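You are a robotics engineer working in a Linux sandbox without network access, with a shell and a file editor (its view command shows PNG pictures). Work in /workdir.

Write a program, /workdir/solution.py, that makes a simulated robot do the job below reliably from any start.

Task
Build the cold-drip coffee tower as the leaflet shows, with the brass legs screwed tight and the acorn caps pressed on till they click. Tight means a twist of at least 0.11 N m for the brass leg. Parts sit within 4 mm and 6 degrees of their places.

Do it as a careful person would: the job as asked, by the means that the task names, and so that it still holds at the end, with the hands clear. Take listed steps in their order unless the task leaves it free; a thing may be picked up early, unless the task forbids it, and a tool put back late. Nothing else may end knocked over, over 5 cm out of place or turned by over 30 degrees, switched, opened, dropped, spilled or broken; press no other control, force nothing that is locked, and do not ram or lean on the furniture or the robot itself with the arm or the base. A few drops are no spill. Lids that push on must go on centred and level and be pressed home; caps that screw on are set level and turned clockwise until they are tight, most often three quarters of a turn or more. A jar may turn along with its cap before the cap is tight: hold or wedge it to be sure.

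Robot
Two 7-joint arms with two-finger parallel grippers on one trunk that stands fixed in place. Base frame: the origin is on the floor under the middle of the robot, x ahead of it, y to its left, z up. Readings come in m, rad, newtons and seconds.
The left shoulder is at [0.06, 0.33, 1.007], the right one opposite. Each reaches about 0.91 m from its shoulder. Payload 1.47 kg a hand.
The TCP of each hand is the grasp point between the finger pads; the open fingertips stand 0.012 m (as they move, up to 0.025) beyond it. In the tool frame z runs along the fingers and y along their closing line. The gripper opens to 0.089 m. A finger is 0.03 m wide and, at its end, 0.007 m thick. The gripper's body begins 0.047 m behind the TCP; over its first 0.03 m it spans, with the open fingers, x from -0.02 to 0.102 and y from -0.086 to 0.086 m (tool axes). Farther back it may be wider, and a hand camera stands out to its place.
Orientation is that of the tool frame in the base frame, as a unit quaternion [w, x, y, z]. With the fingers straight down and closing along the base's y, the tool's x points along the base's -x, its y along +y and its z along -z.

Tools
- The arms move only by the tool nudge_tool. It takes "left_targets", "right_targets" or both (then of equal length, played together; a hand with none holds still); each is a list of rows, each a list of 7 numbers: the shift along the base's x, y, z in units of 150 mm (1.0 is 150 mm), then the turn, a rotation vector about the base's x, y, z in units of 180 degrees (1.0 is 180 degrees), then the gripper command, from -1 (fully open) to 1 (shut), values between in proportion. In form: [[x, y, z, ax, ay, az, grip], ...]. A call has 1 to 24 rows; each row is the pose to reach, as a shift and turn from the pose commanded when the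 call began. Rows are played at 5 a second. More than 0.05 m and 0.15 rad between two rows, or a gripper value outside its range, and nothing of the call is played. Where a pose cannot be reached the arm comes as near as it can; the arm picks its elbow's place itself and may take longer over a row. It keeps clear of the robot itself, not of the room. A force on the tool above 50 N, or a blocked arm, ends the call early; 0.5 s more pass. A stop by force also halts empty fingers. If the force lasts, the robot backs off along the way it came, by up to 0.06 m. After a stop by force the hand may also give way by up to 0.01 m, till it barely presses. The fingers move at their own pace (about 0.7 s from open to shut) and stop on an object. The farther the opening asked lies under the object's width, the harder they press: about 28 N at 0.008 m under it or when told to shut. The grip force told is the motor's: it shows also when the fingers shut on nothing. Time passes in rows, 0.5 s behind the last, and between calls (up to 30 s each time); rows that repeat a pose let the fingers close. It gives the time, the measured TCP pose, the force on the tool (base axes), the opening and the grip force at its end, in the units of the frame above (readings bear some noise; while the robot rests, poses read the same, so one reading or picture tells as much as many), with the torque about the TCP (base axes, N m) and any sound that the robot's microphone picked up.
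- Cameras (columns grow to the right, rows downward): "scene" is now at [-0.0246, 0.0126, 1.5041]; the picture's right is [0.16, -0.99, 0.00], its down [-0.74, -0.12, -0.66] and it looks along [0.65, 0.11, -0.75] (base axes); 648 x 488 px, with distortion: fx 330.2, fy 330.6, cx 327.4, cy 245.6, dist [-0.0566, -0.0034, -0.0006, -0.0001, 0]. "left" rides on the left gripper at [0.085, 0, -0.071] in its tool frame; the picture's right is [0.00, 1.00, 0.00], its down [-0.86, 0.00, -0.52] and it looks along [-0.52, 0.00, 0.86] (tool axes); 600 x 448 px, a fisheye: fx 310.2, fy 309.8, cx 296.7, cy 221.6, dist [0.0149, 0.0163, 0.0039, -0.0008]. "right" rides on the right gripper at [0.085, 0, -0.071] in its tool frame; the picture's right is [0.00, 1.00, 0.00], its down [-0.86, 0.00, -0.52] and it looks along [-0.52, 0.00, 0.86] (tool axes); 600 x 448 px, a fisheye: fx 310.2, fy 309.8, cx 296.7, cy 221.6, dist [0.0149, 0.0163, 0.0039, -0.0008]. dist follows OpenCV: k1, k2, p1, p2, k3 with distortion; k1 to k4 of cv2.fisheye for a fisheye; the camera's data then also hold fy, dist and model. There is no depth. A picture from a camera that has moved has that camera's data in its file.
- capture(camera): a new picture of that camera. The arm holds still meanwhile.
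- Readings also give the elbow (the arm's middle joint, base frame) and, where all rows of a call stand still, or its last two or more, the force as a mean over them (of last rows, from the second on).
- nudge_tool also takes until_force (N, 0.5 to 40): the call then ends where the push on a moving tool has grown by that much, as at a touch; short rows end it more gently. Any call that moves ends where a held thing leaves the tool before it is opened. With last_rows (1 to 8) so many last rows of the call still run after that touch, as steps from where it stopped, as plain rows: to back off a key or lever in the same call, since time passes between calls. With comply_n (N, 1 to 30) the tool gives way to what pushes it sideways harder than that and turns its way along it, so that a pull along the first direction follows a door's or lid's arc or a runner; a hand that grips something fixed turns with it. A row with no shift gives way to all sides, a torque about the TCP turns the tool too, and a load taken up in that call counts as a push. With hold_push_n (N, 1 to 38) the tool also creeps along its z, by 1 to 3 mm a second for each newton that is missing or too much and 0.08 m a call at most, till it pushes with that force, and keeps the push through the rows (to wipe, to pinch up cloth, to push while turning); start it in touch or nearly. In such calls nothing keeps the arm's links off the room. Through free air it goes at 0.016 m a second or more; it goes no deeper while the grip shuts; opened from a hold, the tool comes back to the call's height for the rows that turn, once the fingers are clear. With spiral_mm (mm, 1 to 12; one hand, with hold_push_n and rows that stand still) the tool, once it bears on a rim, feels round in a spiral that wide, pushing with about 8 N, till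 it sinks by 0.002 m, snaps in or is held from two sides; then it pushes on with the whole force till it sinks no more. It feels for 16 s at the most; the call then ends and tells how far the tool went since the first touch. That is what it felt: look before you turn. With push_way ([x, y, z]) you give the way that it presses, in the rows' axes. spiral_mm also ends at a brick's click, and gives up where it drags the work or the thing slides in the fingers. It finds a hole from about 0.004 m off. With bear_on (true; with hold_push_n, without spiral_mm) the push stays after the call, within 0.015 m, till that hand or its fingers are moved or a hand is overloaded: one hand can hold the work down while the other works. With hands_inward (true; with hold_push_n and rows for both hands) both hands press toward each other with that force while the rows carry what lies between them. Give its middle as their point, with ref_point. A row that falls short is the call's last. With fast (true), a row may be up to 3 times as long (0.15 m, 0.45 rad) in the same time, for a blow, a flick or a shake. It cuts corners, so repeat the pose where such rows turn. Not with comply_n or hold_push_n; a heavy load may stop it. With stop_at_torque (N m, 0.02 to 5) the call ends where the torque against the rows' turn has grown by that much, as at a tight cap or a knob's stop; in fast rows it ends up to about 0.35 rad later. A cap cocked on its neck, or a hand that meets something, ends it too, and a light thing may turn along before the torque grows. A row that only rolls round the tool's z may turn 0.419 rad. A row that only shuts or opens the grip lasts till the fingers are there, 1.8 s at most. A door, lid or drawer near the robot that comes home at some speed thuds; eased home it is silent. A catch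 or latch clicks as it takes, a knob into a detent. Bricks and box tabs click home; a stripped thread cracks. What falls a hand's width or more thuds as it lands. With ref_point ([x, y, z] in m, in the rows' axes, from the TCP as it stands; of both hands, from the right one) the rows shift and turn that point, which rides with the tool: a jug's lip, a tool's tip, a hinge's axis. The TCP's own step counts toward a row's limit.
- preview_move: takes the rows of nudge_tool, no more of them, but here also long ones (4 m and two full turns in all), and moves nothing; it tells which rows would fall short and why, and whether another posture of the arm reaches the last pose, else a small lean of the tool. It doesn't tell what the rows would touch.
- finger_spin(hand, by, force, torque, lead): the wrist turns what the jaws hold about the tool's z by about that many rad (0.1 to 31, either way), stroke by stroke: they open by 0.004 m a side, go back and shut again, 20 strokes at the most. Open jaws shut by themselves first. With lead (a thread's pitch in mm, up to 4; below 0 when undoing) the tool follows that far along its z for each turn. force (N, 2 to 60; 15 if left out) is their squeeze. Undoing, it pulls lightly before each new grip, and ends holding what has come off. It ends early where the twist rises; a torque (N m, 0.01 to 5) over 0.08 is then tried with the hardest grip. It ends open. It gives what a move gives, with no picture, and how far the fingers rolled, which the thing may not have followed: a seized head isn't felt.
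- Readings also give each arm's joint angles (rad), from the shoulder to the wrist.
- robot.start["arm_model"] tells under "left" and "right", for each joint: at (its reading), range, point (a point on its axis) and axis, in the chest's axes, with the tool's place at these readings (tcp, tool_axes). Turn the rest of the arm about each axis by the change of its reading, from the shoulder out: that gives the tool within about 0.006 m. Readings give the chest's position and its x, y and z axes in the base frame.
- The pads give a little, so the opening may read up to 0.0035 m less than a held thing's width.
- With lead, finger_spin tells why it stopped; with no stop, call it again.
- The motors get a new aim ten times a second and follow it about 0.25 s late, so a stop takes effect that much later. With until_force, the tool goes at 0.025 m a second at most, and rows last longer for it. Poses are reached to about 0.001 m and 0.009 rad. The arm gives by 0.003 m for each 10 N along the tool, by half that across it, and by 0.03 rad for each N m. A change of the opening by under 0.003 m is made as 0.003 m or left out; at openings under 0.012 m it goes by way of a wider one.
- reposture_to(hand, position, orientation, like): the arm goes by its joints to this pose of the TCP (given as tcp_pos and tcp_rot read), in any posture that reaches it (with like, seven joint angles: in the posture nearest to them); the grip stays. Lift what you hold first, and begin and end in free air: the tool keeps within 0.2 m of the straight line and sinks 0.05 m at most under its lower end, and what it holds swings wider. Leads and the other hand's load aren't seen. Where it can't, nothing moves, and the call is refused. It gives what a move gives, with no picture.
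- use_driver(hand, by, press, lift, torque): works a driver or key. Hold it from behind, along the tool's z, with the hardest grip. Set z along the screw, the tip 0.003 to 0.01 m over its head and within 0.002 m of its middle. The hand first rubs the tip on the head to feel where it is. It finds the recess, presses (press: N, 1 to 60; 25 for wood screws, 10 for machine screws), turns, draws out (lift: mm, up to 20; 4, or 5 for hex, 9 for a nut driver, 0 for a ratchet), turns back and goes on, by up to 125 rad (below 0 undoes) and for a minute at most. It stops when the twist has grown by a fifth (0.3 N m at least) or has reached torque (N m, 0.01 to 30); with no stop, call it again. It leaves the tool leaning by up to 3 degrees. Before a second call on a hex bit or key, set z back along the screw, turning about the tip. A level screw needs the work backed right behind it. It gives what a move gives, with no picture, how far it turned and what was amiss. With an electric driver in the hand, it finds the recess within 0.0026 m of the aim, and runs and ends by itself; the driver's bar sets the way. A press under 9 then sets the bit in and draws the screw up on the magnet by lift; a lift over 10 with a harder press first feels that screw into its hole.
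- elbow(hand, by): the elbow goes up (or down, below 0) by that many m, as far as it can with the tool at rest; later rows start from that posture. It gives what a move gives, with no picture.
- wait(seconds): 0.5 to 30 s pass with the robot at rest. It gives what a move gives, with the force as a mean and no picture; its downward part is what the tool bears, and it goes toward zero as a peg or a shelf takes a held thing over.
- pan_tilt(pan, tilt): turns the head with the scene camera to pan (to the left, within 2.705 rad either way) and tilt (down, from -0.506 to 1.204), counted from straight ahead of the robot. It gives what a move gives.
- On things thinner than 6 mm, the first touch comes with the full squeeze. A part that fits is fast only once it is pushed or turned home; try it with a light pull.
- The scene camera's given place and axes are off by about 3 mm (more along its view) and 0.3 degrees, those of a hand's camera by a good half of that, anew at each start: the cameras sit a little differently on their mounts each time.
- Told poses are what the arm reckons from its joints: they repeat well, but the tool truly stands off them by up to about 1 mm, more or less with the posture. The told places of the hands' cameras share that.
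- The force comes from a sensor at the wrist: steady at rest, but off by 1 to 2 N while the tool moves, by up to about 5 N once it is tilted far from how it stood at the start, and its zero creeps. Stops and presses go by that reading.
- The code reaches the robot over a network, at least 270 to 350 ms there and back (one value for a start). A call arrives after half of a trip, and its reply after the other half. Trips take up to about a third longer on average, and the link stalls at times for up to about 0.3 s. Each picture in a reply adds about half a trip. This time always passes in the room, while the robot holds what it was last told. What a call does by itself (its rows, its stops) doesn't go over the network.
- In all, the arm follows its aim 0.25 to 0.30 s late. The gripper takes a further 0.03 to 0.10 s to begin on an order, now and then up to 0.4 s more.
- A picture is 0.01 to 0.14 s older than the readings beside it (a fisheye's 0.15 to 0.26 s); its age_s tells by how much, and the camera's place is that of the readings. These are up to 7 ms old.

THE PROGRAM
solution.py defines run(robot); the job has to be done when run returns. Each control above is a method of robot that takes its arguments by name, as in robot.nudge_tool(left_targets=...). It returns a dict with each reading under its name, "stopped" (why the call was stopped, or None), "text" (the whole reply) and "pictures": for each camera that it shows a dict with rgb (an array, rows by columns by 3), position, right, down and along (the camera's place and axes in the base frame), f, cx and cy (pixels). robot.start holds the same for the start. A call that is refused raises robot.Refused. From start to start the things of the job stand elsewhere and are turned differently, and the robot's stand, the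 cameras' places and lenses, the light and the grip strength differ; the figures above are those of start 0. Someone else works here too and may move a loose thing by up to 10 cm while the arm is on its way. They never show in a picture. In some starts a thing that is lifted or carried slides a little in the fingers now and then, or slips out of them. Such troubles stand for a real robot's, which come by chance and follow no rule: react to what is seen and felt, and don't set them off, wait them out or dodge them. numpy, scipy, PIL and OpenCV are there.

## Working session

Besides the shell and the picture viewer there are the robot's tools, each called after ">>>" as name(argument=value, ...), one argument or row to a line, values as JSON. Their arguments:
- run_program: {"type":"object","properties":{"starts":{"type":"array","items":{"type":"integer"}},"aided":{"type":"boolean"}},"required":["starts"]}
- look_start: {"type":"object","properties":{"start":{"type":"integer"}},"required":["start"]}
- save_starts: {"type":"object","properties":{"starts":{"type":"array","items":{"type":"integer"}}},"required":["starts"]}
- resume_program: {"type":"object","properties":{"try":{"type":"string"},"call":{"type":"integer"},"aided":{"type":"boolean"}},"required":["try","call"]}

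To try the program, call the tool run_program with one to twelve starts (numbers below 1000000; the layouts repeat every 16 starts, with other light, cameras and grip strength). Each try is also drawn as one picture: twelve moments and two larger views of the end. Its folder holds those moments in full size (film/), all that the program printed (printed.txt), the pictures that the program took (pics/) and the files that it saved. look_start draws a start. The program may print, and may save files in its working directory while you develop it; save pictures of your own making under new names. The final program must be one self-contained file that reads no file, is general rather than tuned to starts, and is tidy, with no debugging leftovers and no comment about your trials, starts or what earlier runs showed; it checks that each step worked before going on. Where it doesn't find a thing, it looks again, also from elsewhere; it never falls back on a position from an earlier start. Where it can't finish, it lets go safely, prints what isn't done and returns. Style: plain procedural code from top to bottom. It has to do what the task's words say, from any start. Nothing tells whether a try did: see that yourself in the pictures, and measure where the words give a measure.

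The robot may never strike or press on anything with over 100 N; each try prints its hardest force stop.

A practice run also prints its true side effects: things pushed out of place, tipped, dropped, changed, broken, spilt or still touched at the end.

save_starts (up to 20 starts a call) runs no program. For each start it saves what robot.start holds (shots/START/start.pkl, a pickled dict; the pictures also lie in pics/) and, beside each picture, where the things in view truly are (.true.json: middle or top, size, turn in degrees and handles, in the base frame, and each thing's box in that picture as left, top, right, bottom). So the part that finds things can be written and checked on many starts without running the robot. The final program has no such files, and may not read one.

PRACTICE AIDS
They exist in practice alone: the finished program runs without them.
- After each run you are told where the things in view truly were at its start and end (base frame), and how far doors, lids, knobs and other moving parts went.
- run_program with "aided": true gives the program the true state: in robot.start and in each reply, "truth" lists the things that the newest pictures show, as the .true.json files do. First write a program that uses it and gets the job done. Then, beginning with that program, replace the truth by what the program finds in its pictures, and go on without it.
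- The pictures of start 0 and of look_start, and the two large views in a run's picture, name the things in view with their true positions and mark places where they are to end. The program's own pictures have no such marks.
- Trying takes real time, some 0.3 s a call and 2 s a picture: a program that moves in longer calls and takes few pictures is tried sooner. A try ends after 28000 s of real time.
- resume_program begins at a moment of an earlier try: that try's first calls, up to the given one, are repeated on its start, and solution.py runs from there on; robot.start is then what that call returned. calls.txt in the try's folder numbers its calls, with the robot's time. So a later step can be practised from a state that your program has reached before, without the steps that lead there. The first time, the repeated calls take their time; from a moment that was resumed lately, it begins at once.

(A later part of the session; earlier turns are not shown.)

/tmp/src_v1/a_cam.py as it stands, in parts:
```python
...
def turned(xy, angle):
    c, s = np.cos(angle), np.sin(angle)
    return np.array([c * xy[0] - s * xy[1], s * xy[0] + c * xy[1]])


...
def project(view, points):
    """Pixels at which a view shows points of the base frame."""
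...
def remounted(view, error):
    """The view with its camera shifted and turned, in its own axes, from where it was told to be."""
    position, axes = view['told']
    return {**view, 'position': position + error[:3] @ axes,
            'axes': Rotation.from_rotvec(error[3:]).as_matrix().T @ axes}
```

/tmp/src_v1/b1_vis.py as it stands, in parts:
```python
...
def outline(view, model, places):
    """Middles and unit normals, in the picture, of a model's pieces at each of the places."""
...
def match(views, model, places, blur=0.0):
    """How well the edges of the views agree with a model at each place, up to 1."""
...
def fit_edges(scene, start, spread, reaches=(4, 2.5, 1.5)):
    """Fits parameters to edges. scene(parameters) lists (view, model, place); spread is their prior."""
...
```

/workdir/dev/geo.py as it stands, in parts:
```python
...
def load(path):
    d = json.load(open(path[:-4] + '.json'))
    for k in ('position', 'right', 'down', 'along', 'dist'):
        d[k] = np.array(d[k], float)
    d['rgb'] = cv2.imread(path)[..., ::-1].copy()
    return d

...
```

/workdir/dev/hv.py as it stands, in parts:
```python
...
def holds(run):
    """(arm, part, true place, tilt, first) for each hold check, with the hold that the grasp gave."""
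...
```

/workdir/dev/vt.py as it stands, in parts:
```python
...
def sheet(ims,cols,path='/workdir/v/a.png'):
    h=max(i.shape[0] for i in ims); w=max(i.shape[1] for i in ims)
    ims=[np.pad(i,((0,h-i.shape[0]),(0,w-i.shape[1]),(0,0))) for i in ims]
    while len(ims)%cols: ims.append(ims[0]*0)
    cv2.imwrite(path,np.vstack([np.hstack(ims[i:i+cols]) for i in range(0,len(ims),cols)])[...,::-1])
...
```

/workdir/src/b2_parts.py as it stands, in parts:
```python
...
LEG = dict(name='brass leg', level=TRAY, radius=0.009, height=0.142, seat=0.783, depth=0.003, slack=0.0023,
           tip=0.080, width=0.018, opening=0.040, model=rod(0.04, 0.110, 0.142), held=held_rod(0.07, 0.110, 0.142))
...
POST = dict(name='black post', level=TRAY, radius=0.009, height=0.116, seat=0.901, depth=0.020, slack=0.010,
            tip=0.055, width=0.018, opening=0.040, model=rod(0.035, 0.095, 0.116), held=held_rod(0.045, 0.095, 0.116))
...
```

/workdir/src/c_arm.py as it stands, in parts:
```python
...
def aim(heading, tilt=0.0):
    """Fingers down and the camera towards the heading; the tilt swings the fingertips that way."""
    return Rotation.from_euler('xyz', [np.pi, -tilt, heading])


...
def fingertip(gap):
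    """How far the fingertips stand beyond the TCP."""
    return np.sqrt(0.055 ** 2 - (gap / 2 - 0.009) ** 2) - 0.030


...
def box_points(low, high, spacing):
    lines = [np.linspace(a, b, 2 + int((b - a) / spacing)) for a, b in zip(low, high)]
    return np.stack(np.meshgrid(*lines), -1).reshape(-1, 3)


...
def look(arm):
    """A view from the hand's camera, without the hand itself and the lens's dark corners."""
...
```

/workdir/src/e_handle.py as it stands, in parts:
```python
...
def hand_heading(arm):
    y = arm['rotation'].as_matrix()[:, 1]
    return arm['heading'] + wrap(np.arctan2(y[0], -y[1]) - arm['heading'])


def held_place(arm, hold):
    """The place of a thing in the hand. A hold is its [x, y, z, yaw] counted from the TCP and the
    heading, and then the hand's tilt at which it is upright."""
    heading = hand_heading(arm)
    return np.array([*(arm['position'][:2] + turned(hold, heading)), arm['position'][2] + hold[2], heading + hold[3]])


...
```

View /workdir/v/a.png

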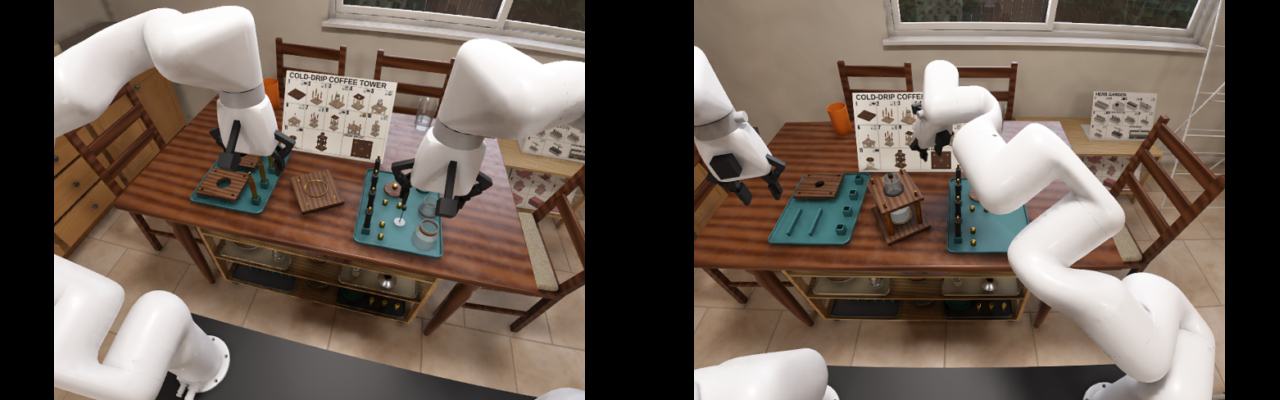

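```bash
cd /workdir && cat > /tmp/t6.py <<'EOF'
exec(open('/workdir/dev/hv.py').read())
runs = [os.path.basename(r) for r in sorted(glob.glob('/workdir/runs/019*') + glob.glob('/workdir/runs/020*'))]
for run in runs:
  try: H=holds(run)
  except Exception as e: continue
  for P in (LEG,POST):
    out=[]
    for arm, part, T, tilt, first, m in H:
        if part is not P: continue
        view=look(arm); hold=arm['hold']
        level = aim(hand_heading(arm), hold[4]) * arm['rotation'].inv()
        position = arm['position'] + level.apply(view['position'] - arm['position'])
        v={**view, 'position': position, 'axes': level.apply(view['axes'])}
        ys=np.arange(-0.003,0.003,0.0002)
        best=[]
        for mod in (part['held'][-44:], part['held'][:18]):
            xs=np.arange(-0.002,0.002,0.0004)
            hs=[hold+[0,y,x,0,0] for y in ys for x in xs]
            s=match([v],mod,[held_place(arm,h) for h in hs])
            best+= [hs[s.argmax()][1]*1000, s.max()]
        out.append(best); mount=arm['mount']
    if out:
        o=np.array(out); print(run,P['name'],'mount',np.round(mount*1000,1),'top y',np.round(o[:,0],1),'%.2f'%np.median(o[:,1]),'foot y %.1f %.2f'%(np.median(o[:,2]),np.median(o[:,3])))
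EOF
python3 /tmp/t6.py
```

```text
019_start16 brass leg mount [-0.1  0.1  1.4  0.4 -0.6 -0.6] top y [-1.2 -1.  -1.  -0.2 -0.4 -1.  -1.  -0.8 -0.6 -1.4 -1.  -1. ] 0.42 foot y -0.5 0.63
019_start16 black post mount [ 2.  -0.4 -2.6 -4.5  3.1 -3.4] top y [ 0.2  0.   0.6  0.   0.   1.2 -0.2  0.2  0.4  0.   0.   0.8] 0.33 foot y 0.2 0.62
019_start17 brass leg mount [ 1.2  1.1 -0.4 -0.4  0.6 -1.4] top y [1.2 0.4 0.6 0.8 0.6 0.8 1.  0.8 0.8 1.  1.6 0.8] 0.37 foot y 0.3 0.68
019_start18 brass leg mount [ 1.5 -0.3 -0.4 -3.3  5.8  0.6] top y [-1.2 -1.2 -1.6 -0.8 -0.8 -1.4 -1.2 -1.2 -1.4 -1.2 -0.6 -1.4] 0.40 foot y -0.6 0.57
019_start18 black post mount [ 0.7 -1.9 -6.5 -2.1  0.8 -2. ] top y [-0.8 -1.4 -0.8 -1.2 -1.  -1.  -1.6 -1.  -0.6 -1.2 -1.  -0.2] 0.38 foot y -0.6 0.56
019_start20 brass leg mount [-0.8 -0.  -3.9 -1.5  4.9  2.9] top y [-1.4 -1.  -1.  -1.  -1.4 -0.8 -1.  -1.  -1.4 -1.4 -1.2 -1. ] 0.43 foot y -0.5 0.65
019_start20 black post mount [-0.2 -0.7 -3.9  0.3  2.9 -0.4] top y [-2.4 -2.8] 0.50 foot y -1.6 0.56
019_start21 brass leg mount [-1.5 -0.5 -1.  -1.9  1.7 -1.5] top y [-1.4 -1.4 -1.4 -1.6 -1.2 -1.4 -1.4 -1.4 -1.4 -1.4 -1.4 -1.4] 0.46 foot y -0.6 0.63
019_start21 black post mount [ 0.8  1.1 -0.2 -1.6  4.3  0.5] top y [-1.2 -1.2 -0.8 -2.  -1.  -0.6 -1.4 -1.4 -1.4 -0.8 -0.6  0. ] 0.33 foot y -0.6 0.65
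019_start22 brass leg mount [0.5 1.8 1.1 0.8 0.2 1.4] top y [-2.6 -1.8 -1.8 -2.2 -2.4 -2.2 -2.2 -1.8 -2.4 -2.4 -1.8 -2. ] 0.44 foot y -0.6 0.70
019_start22 black post mount [ 1.9  0.8 -3.7  0.6  1.   1.1] top y [-1.  -1.  -0.2 -1.4 -1.6 -1.  -0.8 -1.4  0.  -1.2 -0.8 -1. ] 0.33 foot y -0.6 0.66
019_start23 brass leg mount [ 2.   0.  -3.   0.5  0.7 -0.7] top y [-0.8 -0.8 -1.  -1.2 -0.8 -1.4 -1.2 -0.8 -1.4 -0.2 -0.6 -1.4] 0.40 foot y -0.4 0.63
019_start23 black post mount [ 1.9  0.2 -0.1 -2.8  0.3  2.1] top y [-0.8 -1.   0.4 -0.6 -1.  -0.2 -1.  -0.2 -0.6  0.  -0.2 -0.4] 0.37 foot y -0.1 0.64
020_start17 brass leg mount [ 1.1  1.3 -0.4 -0.4  1.2 -2.4] top y [ 0.4  0.2  0.6  0.6  0.4  0.4  1.6  2.8 -1.4  2.2] 0.32 foot y 0.4 0.61
020_start20 brass leg mount [-0.5  0.3 -3.7 -0.3  3.7  4.8] top y [-1.4 -1.  -1.6 -1.  -0.8 -1.2 -1.4 -1.2] 0.43 foot y -0.5 0.66
020_start20 black post mount [-0.2 -0.7 -3.9  0.2  3.3 -1.3] top y [-2.  -2.8 -2.8 -2.4 -2.6 -2.4 -2.4 -2. ] 0.43 foot y -1.6 0.74
020_start24 brass leg mount [ 1.6 -1.9  0.6 -4.3  0.6  0.6] top y [-0.4  0.  -0.4 -1.  -0.4  0.  -0.2 -0.6] 0.43 foot y -0.1 0.71
020_start24 black post mount [ 0.3 -1.8  3.4 -5.1 -0.4 -0.1] top y [0.8 1.  0.6 1.  0.6 1.6 1.  0.8] 0.38 foot y 0.3 0.68
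020_start29 brass leg mount [-0.3 -1.8 -1.8 -0.3 -1.8 -2.2] top y [-1.6 -1.2 -1.6 -1.2 -1.4 -1.4 -1.6 -0.8] 0.43 foot y -0.2 0.67
```

```bash
cd /workdir && cat > /tmp/t3.py <<'EOF'
exec(open('/workdir/dev/hv.py').read())
ims=[]
for run, P, idx in (('019_start22',LEG,(1,)),('019_start21',LEG,(1,)),('020_start20',POST,(5,))):
    H=[h for h in holds(run) if h[1] is P]
    for i in idx:
        arm, part, T, tilt, first, m = H[i]
        view=look(arm); hold=arm['hold']
        level = aim(hand_heading(arm), hold[4]) * arm['rotation'].inv()
        position = arm['position'] + level.apply(view['position'] - arm['position'])
        v={**view, 'position': position, 'axes': level.apply(view['axes'])}
        v['rgb']=(255*(v['rgb']/255.)**0.6).astype(np.uint8)
        im=cv2.resize(v['rgb'][130:448,170:430],None,fx=2.2,fy=2.2,interpolation=cv2.INTER_CUBIC)
        def P2(p): return tuple(int(x) for x in np.round(((p-[170,130]+0.5)*2.2-0.5)*16))
        for p in outline(v,part['held'],held_place(arm,hold))[0][0]: cv2.circle(im,P2(p),18,(255,0,255),-1,cv2.LINE_AA,4)
        for y in (-1,1):
          for yy in (arm['gap']/2,arm['gap']/2+0.007):
            for z in np.linspace(-0.02,fingertip(arm['gap']),8):
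                p=project(view,arm['position']+arm['rotation'].apply([0.015,y*yy,z])); cv2.circle(im,P2(p),18,(0,255,0),-1,cv2.LINE_AA,4)
        print(view['cx'],view['cy'],view['f'],view['dist'], (view['told'][0]-arm['position'])@arm['rotation'].as_matrix(), view['told'][1]@arm['rotation'].as_matrix())
        ims.append(im)
sheet(ims,3)
EOF
python3 /tmp/t3.py
```

```text
296.7 221.6 310.2 [ 0.0149  0.0163  0.0039 -0.0008] [ 0.0853  0.0007 -0.0716] [[-0.0019  1.     -0.0008]
 [-0.856  -0.0021 -0.5168]
 [-0.5168 -0.0004  0.8561]]
296.7 221.6 310.2 [ 0.0149  0.0163  0.0039 -0.0008] [ 0.0842  0.0005 -0.0716] [[ 0.0008  1.     -0.0011]
 [-0.8561  0.0001 -0.5168]
 [-0.5168  0.0013  0.8561]]
296.7 221.6 310.2 [ 0.0149  0.0163  0.0039 -0.0008] [ 0.0847  0.002  -0.0702] [[ 0.0008  1.      0.0004]
 [-0.8555  0.001  -0.5178]
 [-0.5178  0.0001  0.8556]]
```

View /workdir/v/a.png

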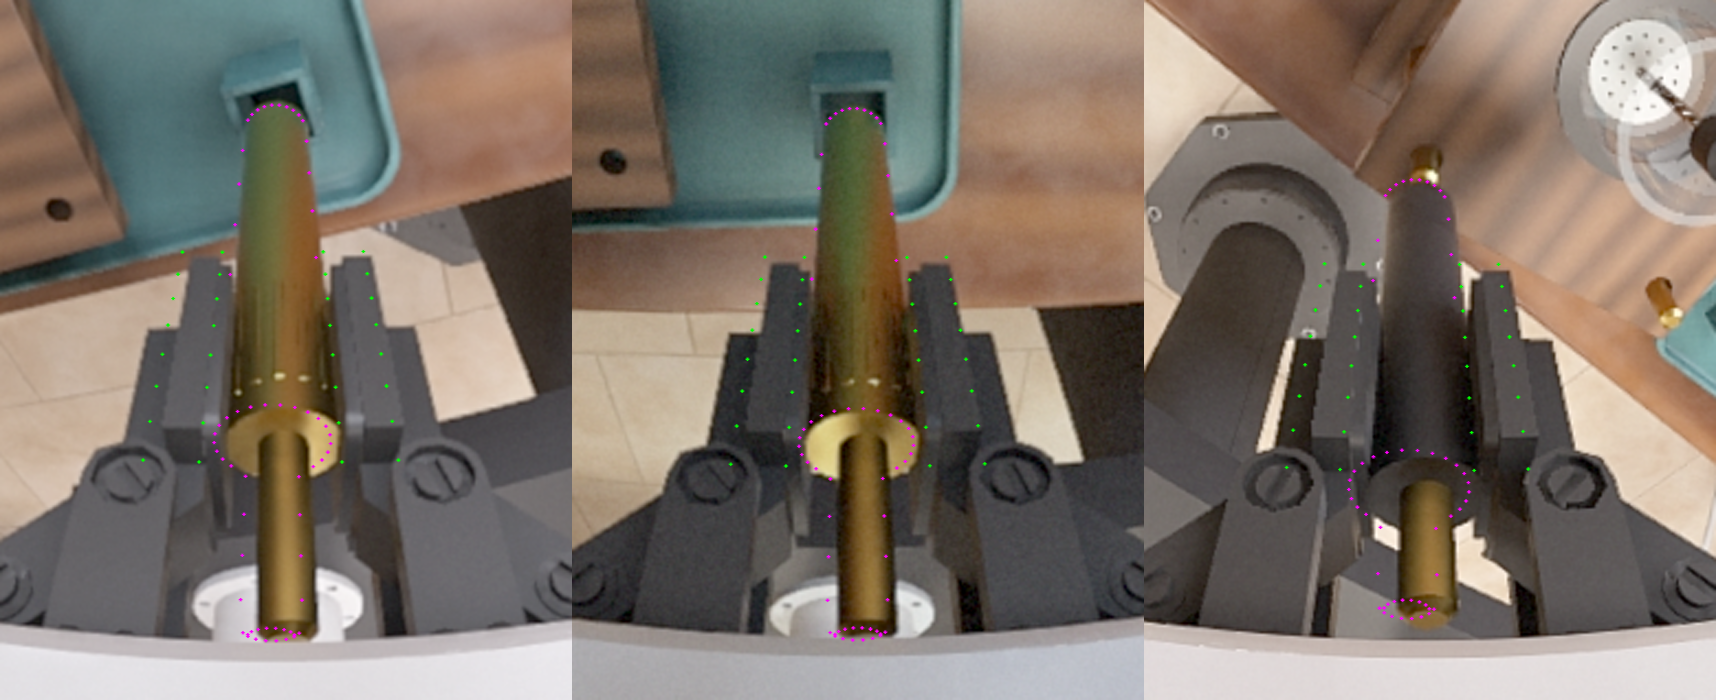

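```bash
cd /workdir && cat > /tmp/t2.py <<'EOF'
exec(open('/workdir/dev/hv.py').read())
import collections
R = collections.defaultdict(list)
runs = [os.path.basename(r) for r in sorted(glob.glob('/workdir/runs/019*') + glob.glob('/workdir/runs/020*'))]
for run in runs:
    for arm, part, T, tilt, first, m in holds(run):
        thing, view = arm['held'], look(arm)
        model, turn = part.get('held', part['model']), 0.01 * ('half' in part)
        def scene(values):
            level = aim(hand_heading(arm), values[4]) * arm['rotation'].inv()
            rolled = remounted(view, arm['mount'] + [0, 0, 0, 0, 0, values[5]])
            position = arm['position'] + level.apply(rolled['position'] - arm['position'])
            return [({**view, 'position': position, 'axes': level.apply(rolled['axes'])}, model, held_place(arm, values))]
        def best(slides, spread):
            start = np.append(arm['hold'], 0)
            (levelled, _, place), = scene(start)
            places = place + np.c_[turned(slides.T, hand_heading(arm)).T, slides[:, 2], np.zeros(len(slides))]
            scores = match([levelled], model, places, blur=1.0) - abs(slides) @ [25, 25, 3]
            start[:3] += slides[scores.argmax()]
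            values = fit_edges(scene, start, spread)
            (levelled, _, place), = scene(values)
            return values, match([levelled], model, place)[0]
        rod = 'held' in part
        kept, mk = best(box_points([0, -0.002*rod, 0], [0, 0.002*rod, 0], 0.001), (0.0005, 0.0007, 0.0005, turn, 0.003, 0.01*rod))
        slid, ms = best(box_points([-0.008, -0.002*rod, -min(0.035, part['height'] - part['tip'])], [0.008, 0.002*rod, 0.005], 0.001), (0.001, 0.0007, 0.001, turn, 0.015, 0.01*rod))
        tz = None if T is None else (T[2] - held_place(arm, arm['hold'])[2]) * 1000
        tx = None if T is None else turned(T[:2] - held_place(arm, arm['hold'])[:2], -arm['heading'])[0] * 1000
        d = (slid - np.append(arm['hold'],0)) * 1000
        if (tz is not None and abs(tz) > 2) or (ms > 1.3*mk) or mk < 0.3:
            print(run, part['name'], 'first' if first else 'seat', 'kept %.2f slid %.2f' % (mk, ms), np.round(d, 1), 'true', tx and round(tx, 1), tz and round(tz, 1), tilt)
        else: R[part['name']].append((mk, *(kept - np.append(arm['hold'],0))*1000))
for k, v in R.items(): v=np.array(v); print(k, len(v), np.round(np.percentile(v[:,0], [0, 10, 50, 100]), 2), v[:,1:].mean(0).round(1), v[:,1:].std(0).round(1))
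EOF
time python3 /tmp/t2.py
```

```text
019_start16 carafe seat kept 0.61 slid 0.79 [1.3 0.8 3.8 0.  1.8 0. ] true 1.4 2.9 0
019_start16 black post first kept 0.23 slid 0.26 [-0.5  0.2 -0.   0.  10.9  3.4] true 2.0 -0.1 0
019_start16 black post first kept 0.29 slid 0.32 [ 0.8  0.3  1.1  0.  -3.2  5.2] true 1.7 0.2 0
019_start17 carafe seat kept 0.19 slid 0.50 [ -0.4   1.2 -10.    0.  -14.2   0. ] true 0.7 -8.3 2
019_start17 carafe seat kept 0.35 slid 0.78 [  1.7  -0.3  -6.    0.  -22.9   0. ] true 0.5 -8.4 2
019_start17 carafe seat kept 0.34 slid 0.77 [  1.2   0.1  -5.5   0.  -33.1   0. ] true 0.4 -8.0 2
019_start17 carafe seat kept 0.35 slid 0.80 [  1.6   0.1  -4.9   0.  -17.8   0. ] true 0.4 -6.9 2
019_start18 black post first kept 0.29 slid 0.33 [-0.6 -1.1 -0.7  0.   4.4 -3.6] true 1.1 0.0 0
019_start20 black post first kept 0.32 slid 0.49 [-3.7 -1.9 -8.5  0.  -0.5 -1.1] true -0.6 0.6 1
019_start21 black post first kept 0.23 slid 0.26 [-0.8 -1.4 -0.7  0.  18.2 -1.7] true 1.5 0.3 1
019_start21 black post first kept 0.19 slid 0.21 [ 0.4 -1.3  2.   0.   3.3  0.9] true 0.4 -0.1 0
019_start21 black post first kept 0.24 slid 0.24 [-0.7 -0.1  0.2  0.   7.8  9.7] true 0.6 0.1 1
019_start21 black post first kept 0.27 slid 0.27 [-0.3 -1.  -0.   0.  -3.2 -4.1] true 0.9 0.0 0
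019_start22 carafe seat kept 0.38 slid 0.80 [-1.2  1.7  1.4  0.   6.5  0. ] true -0.7 0.3 1
019_start22 black post first kept 0.28 slid 0.28 [ 0.3 -0.7  1.1  0.   9.2  5.5] true -0.6 -0.1 1
019_start22 black post first kept 0.25 slid 0.24 [-0.5 -1.   0.2  0.  -0.1  1.6] true 0.8 -0.1 1
019_start22 black post first kept 0.25 slid 0.26 [-0.3 -0.7  0.9  0.   0.   7.3] true 0.5 0.0 0
019_start22 black post first kept 0.24 slid 0.26 [-0.2 -0.6  1.1  0.  -6.8  6.5] true 1.3 0.0 1
019_start22 narrow-hole shelf seat kept 0.51 slid 0.78 [ 1.9 -2.1  0.8 -1.2 -6.5  0. ] true 0.6 0.5 0
019_start22 drip tank seat kept 0.60 slid 0.62 [-2.  -0.9 -1.9  0.  -0.5  0. ] true -2.0 -5.8 1
019_start22 lid first kept 0.63 slid 0.86 [ -3.2  -1.   -0.9   0.  -28.7   0. ] true -0.2 0.3 0
019_start23 black post first kept 0.25 slid 0.32 [-1.3 -0.7 -1.3  0.   6.9 -3.4] true 0.9 -0.1 0
020_start17 brass leg first kept 0.29 slid 0.52 [ -0.7   0.9 -18.9   0.    3.1  -6.5] true 0.3 -18.6 1
020_start17 brass leg seat kept 0.04 slid 0.21 [ 2.1 -1.4 -9.5  0.  15.8 -1.2] true 11.4 -18.2 19
020_start17 brass leg seat kept 0.13 slid 0.23 [ -0.7  -0.8 -12.8   0.    5.5   2.7] true 10.0 -15.9 18
020_start17 brass leg seat kept 0.17 slid 0.37 [ 0.4  0.2 -6.5  0.  -9.2  2.1] true 9.1 -14.2 16
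020_start20 stem filter seat kept 0.44 slid 0.65 [-0.5 -1.9  1.   0.  -8.3  0. ] true -1.2 -0.0 1
020_start20 black post seat kept 0.30 slid 0.44 [-0.6 -2.1  0.8  0.  -0.7  7.1] true -0.9 0.7 1
020_start29 stem filter first kept 0.37 slid 0.58 [-0.8 -1.7 -0.3  0.  -7.9  0. ] true 0.0 -0.3 1
brass leg 114 [0.31 0.4  0.61 0.79] [ 0.  -0.4  0.3  0.  -1.7  6. ] [0.3 0.5 0.3 0.  2.4 7.8]
carafe 23 [0.48 0.53 0.59 0.81] [ 0.2 -0.8  0.2  0.   2.   0. ] [0.3 0.9 0.3 0.  2.6 0. ]
wide-hole shelf 24 [0.62 0.68 0.78 0.88] [ 0.1 -0.3  0.5 -1.3  0.5  0. ] [0.8 0.7 0.4 6.3 2.9 0. ]
grounds cup 24 [0.67 0.69 0.81 0.87] [ 0.  -1.   0.3  0.  -4.5  0. ] [0.5 0.7 0.5 0.  2.2 0. ]
stem filter 22 [0.48 0.49 0.68 0.88] [-0.3 -0.2 -0.   0.   2.   0. ] [0.2 0.5 0.4 0.  1.7 0. ]
black post 64 [0.3  0.33 0.52 0.68] [ 0.  -0.5  0.3  0.  -2.4  2.7] [0.4 0.7 0.3 0.  2.3 5.8]
narrow-hole shelf 18 [0.55 0.64 0.8  0.85] [ 0.3 -0.1  0.4  1.8 -1.3  0. ] [0.7 0.8 0.4 5.  2.  0. ]
drip tank 18 [0.5  0.53 0.7  0.78] [-0.1 -0.8  0.9  0.  -1.1  0. ] [0.4 0.7 0.5 0.  3.1 0. ]
lid 20 [0.58 0.61 0.73 0.83] [-0.2 -0.6 -0.1  0.  -1.1  0. ] [0.4 0.6 0.4 0.  1.1 0. ]
real	0m44.696s
user	0m40.419s
sys	0m4.454s
```

```bash
cd /workdir && cat > /tmp/t2.py <<'EOF'
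exec(open('/workdir/dev/hv.py').read())
import collections
R = collections.defaultdict(list)
runs = [os.path.basename(r) for r in sorted(glob.glob('/workdir/runs/019*') + glob.glob('/workdir/runs/020*'))]
for run in runs:
    for arm, part, T, tilt, first, m in holds(run):
        thing, view = arm['held'], look(arm)
        model, turn = part.get('held', part['model']), 0.01 * ('half' in part)
        def scene(values):
            level = aim(hand_heading(arm), values[4]) * arm['rotation'].inv()
            rolled = remounted(view, arm['mount'] + [0, 0, 0, 0, 0, values[5]])
            position = arm['position'] + level.apply(rolled['position'] - arm['position'])
            return [({**view, 'position': position, 'axes': level.apply(rolled['axes'])}, model, held_place(arm, values))]
        def best(start, slides, spread):
            start = start.copy()
            (levelled, _, place), = scene(start)
            places = place + np.c_[turned(slides.T, hand_heading(arm)).T, slides[:, 2], np.zeros(len(slides))]
            scores = match([levelled], model, places, blur=1.0) - abs(slides) @ [25, 25, 3]
            start[:3] += slides[scores.argmax()]
            values = fit_edges(scene, start, spread)
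            (levelled, _, place), = scene(values)
            return values, match([levelled], model, place)[0]
        rod = 'held' in part
        tz = None if T is None else (T[2] - held_place(arm, arm['hold'])[2]) * 1000
        tx = None if T is None else turned(T[:2] - held_place(arm, arm['hold'])[:2], -arm['heading'])[0] * 1000
        if first:
            seen, m0 = best(np.append(arm['hold'], 0), box_points([-0.002, -0.002, -0.002], [0.002, 0.002, 0.002], 0.001), (0.002, 0.002, 0.002, turn, 0.015, 0.01*rod))
            t0 = tx, tz
            continue
        kept, mk = best(seen, np.zeros((1,3)), (0.0003, 0.0003, 0.0003, 0.2*turn, 0.002, 0))
        slid, ms = best(seen, box_points([-0.008, 0, -min(0.035, part['height'] - part['tip'])], [0.008, 0, 0.005], 0.0007), (0.001, 0.0003, 0.001, turn, 0.015, 0))
        d = (slid - seen) * 1000
        if (tz is not None and abs(tz) > 2) or (ms > 1.12*mk) or mk < 0.3:
            print(run, part['name'], 'ref %.2f kept %.2f slid %.2f' % (m0, mk, ms), np.round(d, 1), 'true', tx and round(tx-t0[0], 1), tz and round(tz-t0[1], 1), tilt)
        else: R[part['name']].append((mk, *(kept - seen)*1000))
for k, v in R.items(): v=np.array(v); print(k, len(v), np.round(np.percentile(v[:,0], [0, 10, 50, 100]), 2), v[:,1:].mean(0).round(1), v[:,1:].std(0).round(1))
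EOF
time python3 /tmp/t2.py
```

```text
019_start16 brass leg ref 0.48 kept 0.54 slid 0.73 [  1.2  -0.    0.7   0.  -12.4   0. ] true 0.1 -0.2 0
019_start16 brass leg ref 0.48 kept 0.50 slid 0.61 [  0.8  -0.    0.5   0.  -11.8   0. ] true 0.1 0.1 1
019_start16 carafe ref 0.48 kept 0.59 slid 0.78 [0.5 1.1 3.1 0.  1.5 0. ] true 0.5 3.0 0
019_start16 black post ref 0.26 kept 0.37 slid 0.48 [ 1.8 -0.3  2.   0.  -5.5  0. ] true -0.7 -0.4 0
019_start16 black post ref 0.26 kept 0.40 slid 0.46 [  0.6   0.3   0.2   0.  -11.6   0. ] true -0.3 0.3 0
019_start16 lid ref 0.85 kept 0.72 slid 0.85 [ -1.7   0.3   0.8   0.  -17.9   0. ] true -1.0 -0.4 1
019_start16 lid ref 0.85 kept 0.63 slid 0.74 [  0.2   0.6   2.4   0.  -16.9   0. ] true -0.9 0.2 1
019_start17 brass leg ref 0.35 kept 0.45 slid 0.60 [  0.4  -0.1   0.3   0.  -15.    0. ] true -1.1 -0.3 0
019_start17 carafe ref 0.53 kept 0.17 slid 0.51 [ -0.7  -0.1 -10.5   0.  -23.2   0. ] true 1.5 -8.2 2
019_start17 carafe ref 0.53 kept 0.34 slid 0.50 [  0.6  -0.5 -11.6   0.    8.8   0. ] true 1.3 -8.3 2
019_start17 carafe ref 0.53 kept 0.32 slid 0.49 [  0.3   0.2 -10.3   0.   12.1   0. ] true 1.2 -7.9 2
019_start17 carafe ref 0.53 kept 0.37 slid 0.69 [  3.4  -1.   -1.4   0.  -12.7   0. ] true 1.2 -6.8 2
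019_start18 brass leg ref 0.43 kept 0.44 slid 0.50 [-0.8  0.1 -0.5  0.   6.7  0. ] true -0.9 0.4 0
019_start18 wide-hole shelf ref 0.83 kept 0.58 slid 0.74 [ 1.7 -1.   0.1 -0.7  2.2  0. ] true -0.4 -0.2 0
019_start18 black post ref 0.35 kept 0.45 slid 0.63 [  0.8   0.3   0.5   0.  -15.7   0. ] true -0.2 -0.6 1
019_start18 black post ref 0.35 kept 0.39 slid 0.48 [  0.6   0.2   1.    0.  -12.6   0. ] true -0.3 0.4 0
019_start18 black post ref 0.33 kept 0.44 slid 0.50 [ 1.1  0.1  1.   0.  -8.1  0. ] true -0.1 -0.2 0
019_start20 brass leg ref 0.51 kept 0.56 slid 0.73 [  0.9   0.2   0.4   0.  -19.6   0. ] true 0.3 0.4 1
019_start20 brass leg ref 0.51 kept 0.46 slid 0.60 [  0.7   0.5  -0.4   0.  -18.6   0. ] true 0.2 -0.1 1
019_start20 brass leg ref 0.48 kept 0.54 slid 0.68 [  1.5  -0.2   0.6   0.  -13.6   0. ] true 0.1 -1.0 1
019_start20 brass leg ref 0.48 kept 0.51 slid 0.62 [  0.5  -0.   -0.2   0.  -19.2   0. ] true -0.2 -0.4 0
019_start20 brass leg ref 0.41 kept 0.59 slid 0.67 [  0.6   0.5   0.7   0.  -12.6   0. ] true 0.1 -0.7 0
019_start20 black post ref 0.41 kept 0.40 slid 0.57 [ 1.6 -0.1  0.2  0.  -3.1  0. ] true -0.2 0.0 1
019_start21 brass leg ref 0.43 kept 0.52 slid 0.62 [ 1.7 -0.3  0.9  0.  -6.8  0. ] true 1.0 0.0 0
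019_start21 brass leg ref 0.44 kept 0.47 slid 0.61 [-3.6  0.4 -3.2  0.   6.5  0. ] true 0.6 0.0 0
019_start21 brass leg ref 0.44 kept 0.47 slid 0.61 [-3.5  0.3 -3.1  0.   5.2  0. ] true 0.9 0.1 0
019_start21 brass leg ref 0.46 kept 0.56 slid 0.63 [  0.8   0.1   0.8   0.  -10.3   0. ] true 0.2 0.1 0
019_start21 black post ref 0.27 kept 0.33 slid 0.57 [  1.3   0.4   1.4   0.  -15.9   0. ] true 0.2 -0.5 0
019_start21 black post ref 0.21 kept 0.34 slid 0.46 [ 1.6  0.3  1.6  0.  -7.9  0. ] true 0.3 0.3 0
019_start21 black post ref 0.21 kept 0.38 slid 0.46 [  0.8   0.5   0.5   0.  -11.7   0. ] true 0.5 -0.6 0
019_start22 brass leg ref 0.37 kept 0.48 slid 0.61 [ 3.4  0.3  3.3  0.  -9.6  0. ] true 0.6 -0.3 1
019_start22 brass leg ref 0.41 kept 0.52 slid 0.59 [ 0.5 -0.1 -6.4  0.   1.   0. ] true -0.3 0.1 0
019_start22 brass leg ref 0.41 kept 0.45 slid 0.62 [  0.8   0.2   0.4   0.  -25.5   0. ] true 0.2 -0.1 1
019_start22 carafe ref 0.58 kept 0.32 slid 0.40 [ 0.5  0.4  3.7  0.  -7.9  0. ] true -0.8 0.4 1
019_start22 stem filter ref 0.72 kept 0.68 slid 0.76 [ 1.4 -0.4  2.9  0.   3.4  0. ] true -0.7 0.9 1
019_start22 drip tank ref 0.50 kept 0.58 slid 0.62 [-1.7  0.2 -1.3  0.  -3.1  0. ] true -2.5 -4.8 1
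019_start23 brass leg ref 0.42 kept 0.48 slid 0.65 [  1.5  -0.3   1.    0.  -11.7   0. ] true -0.3 0.0 0
019_start23 brass leg ref 0.42 kept 0.47 slid 0.60 [  1.   -0.7   0.2   0.  -15.8   0. ] true -0.4 0.0 0
020_start17 brass leg ref 0.31 kept 0.04 slid 0.15 [-0.2 -0.7 -7.4  0.  -9.9  0. ] true 11.1 0.4 19
020_start17 brass leg ref 0.31 kept 0.07 slid 0.23 [-1.2  0.  -7.   0.  19.6  0. ] true 9.7 2.7 18
020_start17 brass leg ref 0.31 kept 0.30 slid 0.32 [ 0.5 -0.6 -0.4  0.  -7.4  0. ] true 8.9 4.4 16
brass leg 53 [0.48 0.53 0.6  0.76] [ 0.1  0.1  0.   0.  -0.6  0. ] [0.2 0.3 0.2 0.  1.4 0. ]
carafe 13 [0.54 0.55 0.71 0.81] [ 0.   0.2  0.1  0.  -0.6  0. ] [0.3 0.7 0.3 0.  1.6 0. ]
wide-hole shelf 14 [0.65 0.7  0.77 0.85] [ 0.2 -0.2 -0.3 -1.1  0.2  0. ] [0.5 0.4 0.3 1.4 0.9 0. ]
grounds cup 15 [0.69 0.71 0.81 0.86] [-0.3  0.3  0.   0.   0.3  0. ] [0.4 0.5 0.2 0.  0.6 0. ]
stem filter 14 [0.48 0.51 0.64 0.8 ] [-0.1  0.1  0.1  0.  -0.2  0. ] [0.3 0.2 0.2 0.  0.7 0. ]
black post 40 [0.33 0.4  0.51 0.68] [ 0.   0.2  0.1  0.  -0.8  0. ] [0.3 0.3 0.2 0.  1.4 0. ]
narrow-hole shelf 12 [0.64 0.72 0.77 0.84] [ 0.3 -0.4 -0.1  0.6 -0.4  0. ] [0.6 0.4 0.3 1.3 0.8 0. ]
drip tank 11 [0.53 0.57 0.71 0.78] [-0.1  0.3  0.2  0.  -0.3  0. ] [0.5 0.4 0.2 0.  1.2 0. ]
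lid 10 [0.62 0.66 0.73 0.83] [-0.2  0.2  0.1  0.   0.2  0. ] [0.3 0.3 0.1 0.  0.5 0. ]
real	0m30.782s
user	0m28.520s
sys	0m2.596s
```

```bash
cd /workdir && cat > dev/moved.py <<'EOF'
import sys,glob,pickle,os,numpy as np
for r in sorted(sum((glob.glob(f'/workdir/runs/{a}*') for a in sys.argv[1:]),[])):
    if not os.path.exists(r+'/meta.pkl'): continue
    M=pickle.load(open(r+'/meta.pkl','rb')); S=pickle.load(open(r+'/saves.pkl','rb'))
    sec=lambda n:[k for k,v in S.items() if v['n']<n][-1]
    known={}
    for m in M:
        for t in m['truth']:
            if abs(t['foot_top_z'][0]-0.761)>0.003 and 'shelf' not in t['name'] or 'shelf' in t['name'] and abs(t['foot_top_z'][0]-0.779)>0.003: continue
            c=np.array(t['centre'][:2]); L=known.setdefault(t['name'],[])
            hit=[k for k in L if np.linalg.norm(k[0]-c)<0.004]
            if hit: hit[0][2]=m['n']
            else: L.append([c,m['n'],m['n']])
    for name,L in known.items():
        n=4 if name in('brass leg','black post','acorn cap') else 1
        if len(L)>n: print(r.split('/')[-1],name,[(k[0].tolist(),k[1],sec(k[1]),k[2],sec(k[2])) for k in L])
EOF
python3 dev/moved.py 013 019 020
```

```text
Traceback (most recent call last):
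  File "/workdir/dev/moved.py", line 4, in <module>
    M=pickle.load(open(r+'/meta.pkl','rb')); S=pickle.load(open(r+'/saves.pkl','rb'))
                                                           ~~~~^^^^^^^^^^^^^^^^^^^^^
FileNotFoundError: [Errno 2] No such file or directory: '/workdir/runs/013_start1/saves.pkl'
```

```bash
cd /workdir && python3 dev/moved.py 019 020 | cut -c1-420
```

```text
020_start17 narrow-hole shelf [([0.776, 0.408], 5, 'find_workplace', 157, 'leg1'), ([0.775, 0.404], 159, 'leg1', 188, 'leg1')]
020_start29 grounds cup [([0.64, -0.178], 6, 'find_workplace', 216, 'set_cup'), ([0.577, -0.162], 218, 'set_cup', 228, 'set_cup')]
```

```bash
cd /workdir && sed -n '/===== set_cup/,/hunt/p' runs/020_start29/log.txt | cut -c1-180; grep -B7 -m1 "hunt acorn" runs/019*/log.txt | cut -c1-200 | sed 's/runs.//'; grep -B7 -m1 "hunt grounds" runs/019*/log.txt | cut -c1-200| sed 's/runs.//'
```

```text
     > ===== set_cup call 213
     > plan grounds cup 0.4 take [ 0.6404 -0.1794  0.8297  0.2539  0.4   ] put [0.6127 0.2043 0.9477 0.7685 0.4   ] turns 0 0
 214  820.5 r 495.0 -89.5 1043.8 F[0.2, -0.8, 0.2] Tz0.02 gap71.1 J6,7 [1.1, -0.1]   
 215  823.7 r 566.0 158.8 1000.5 F[0.5, -0.2, 0.0] Tz0.01 gap71.1 J6,7 [0.9, -0.4]   
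 216 capture right #58
     > tower wide-hole shelf [-0.1 -1.   0.   3.8] 0.4997 TRUE-est -0.6 0.7 z0.0 tilt 0 yaw 0.4
 217  828.3 r 640.3 -179.6 875.8 F[0.2, -0.4, 0.2] Tz0.02 gap71.1 J6,7 [0.5, -0.6]   
 218 capture right #59
     > sighted grounds cup [-1.9 -5.   0.   0. ] 0.1333 TRUE-est -61.5 22.4 z0.0 tilt 0
 219  831.3 r 610.3 -180.2 999.8 F[0.7, -0.3, 0.0] Tz0.02 gap71.1 J6,7 [0.9, -0.3]   
 220 capture right #60
     > hunt grounds cup [(array([ 0.5779, -0.163 ,  0.761 ,  0.    ]), 0.699950148681633), (array([ 0.5759, -0.1631,  0.755 ,  0.    ]), 0.6497760569743182)]
019_start16/log.txt-     > ===== cap4 call 380
019_start16/log.txt-     > plan acorn cap 1.872 take [ 0.5945 -0.1606  0.791  -0.0931  0.2   ] put [0.5682 0.126  1.038  0.7313 0.2   ] turns -0.4 0
019_start16/log.txt- 381 1151.3 r 594.5 -160.1 832.0 F[0.7, -0.7, -0.5] Tz0.01 gap34.5 J6,7 [0.6, 0.6]   
019_start16/log.txt- 382 capture right #111
019_start16/log.txt-     > sighted acorn cap [-7.1317 -8.013   0.      0.    ] 0.01796 
019_start16/log.txt- 383 1155.2 r 564.1 -160.6 999.8 F[0.7, -0.9, -0.5] Tz0.04 gap34.5 J6,7 [0.8, -0.0]   
019_start16/log.txt- 384 capture right #112
019_start16/log.txt:     > hunt acorn cap [(array([ 0.5676, -0.1133,  0.761 ,  0.    ]), 0.9132826961534465), (array([ 0.5667, -0.1127,  0.755 ,  0.    ]), 0.8983952893237948)]
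--
019_start18/log.txt-     > ===== cap4 call 383
019_start18/log.txt-     > plan acorn cap 1.9 take [ 0.6515 -0.1536  0.7927  0.2899  0.55  ] put [0.6176 0.2008 1.0397 0.7608 0.55  ] turns 0 0
019_start18/log.txt- 384 1091.7 r 651.5 -153.4 831.1 F[0.1, -0.3, 0.7] Tz0.04 gap33.6 J6,7 [0.0, 0.2]   
019_start18/log.txt- 385 capture right #113
019_start18/log.txt-     > sighted acorn cap [9.0135 1.4678 0.     0.    ] 0.05143 
019_start18/log.txt- 386 1095.0 r 621.6 -153.9 1000.7 F[0.2, -0.1, 0.3] Tz0.01 gap33.6 J6,7 [0.8, 0.0]   
019_start18/log.txt- 387 capture right #114
019_start18/log.txt:     > hunt acorn cap [(array([ 0.5735, -0.1581,  0.761 ,  0.    ]), 0.8493460122403534), (array([ 0.5717, -0.1586,  0.755 ,  0.    ]), 0.833128890390226)]
```

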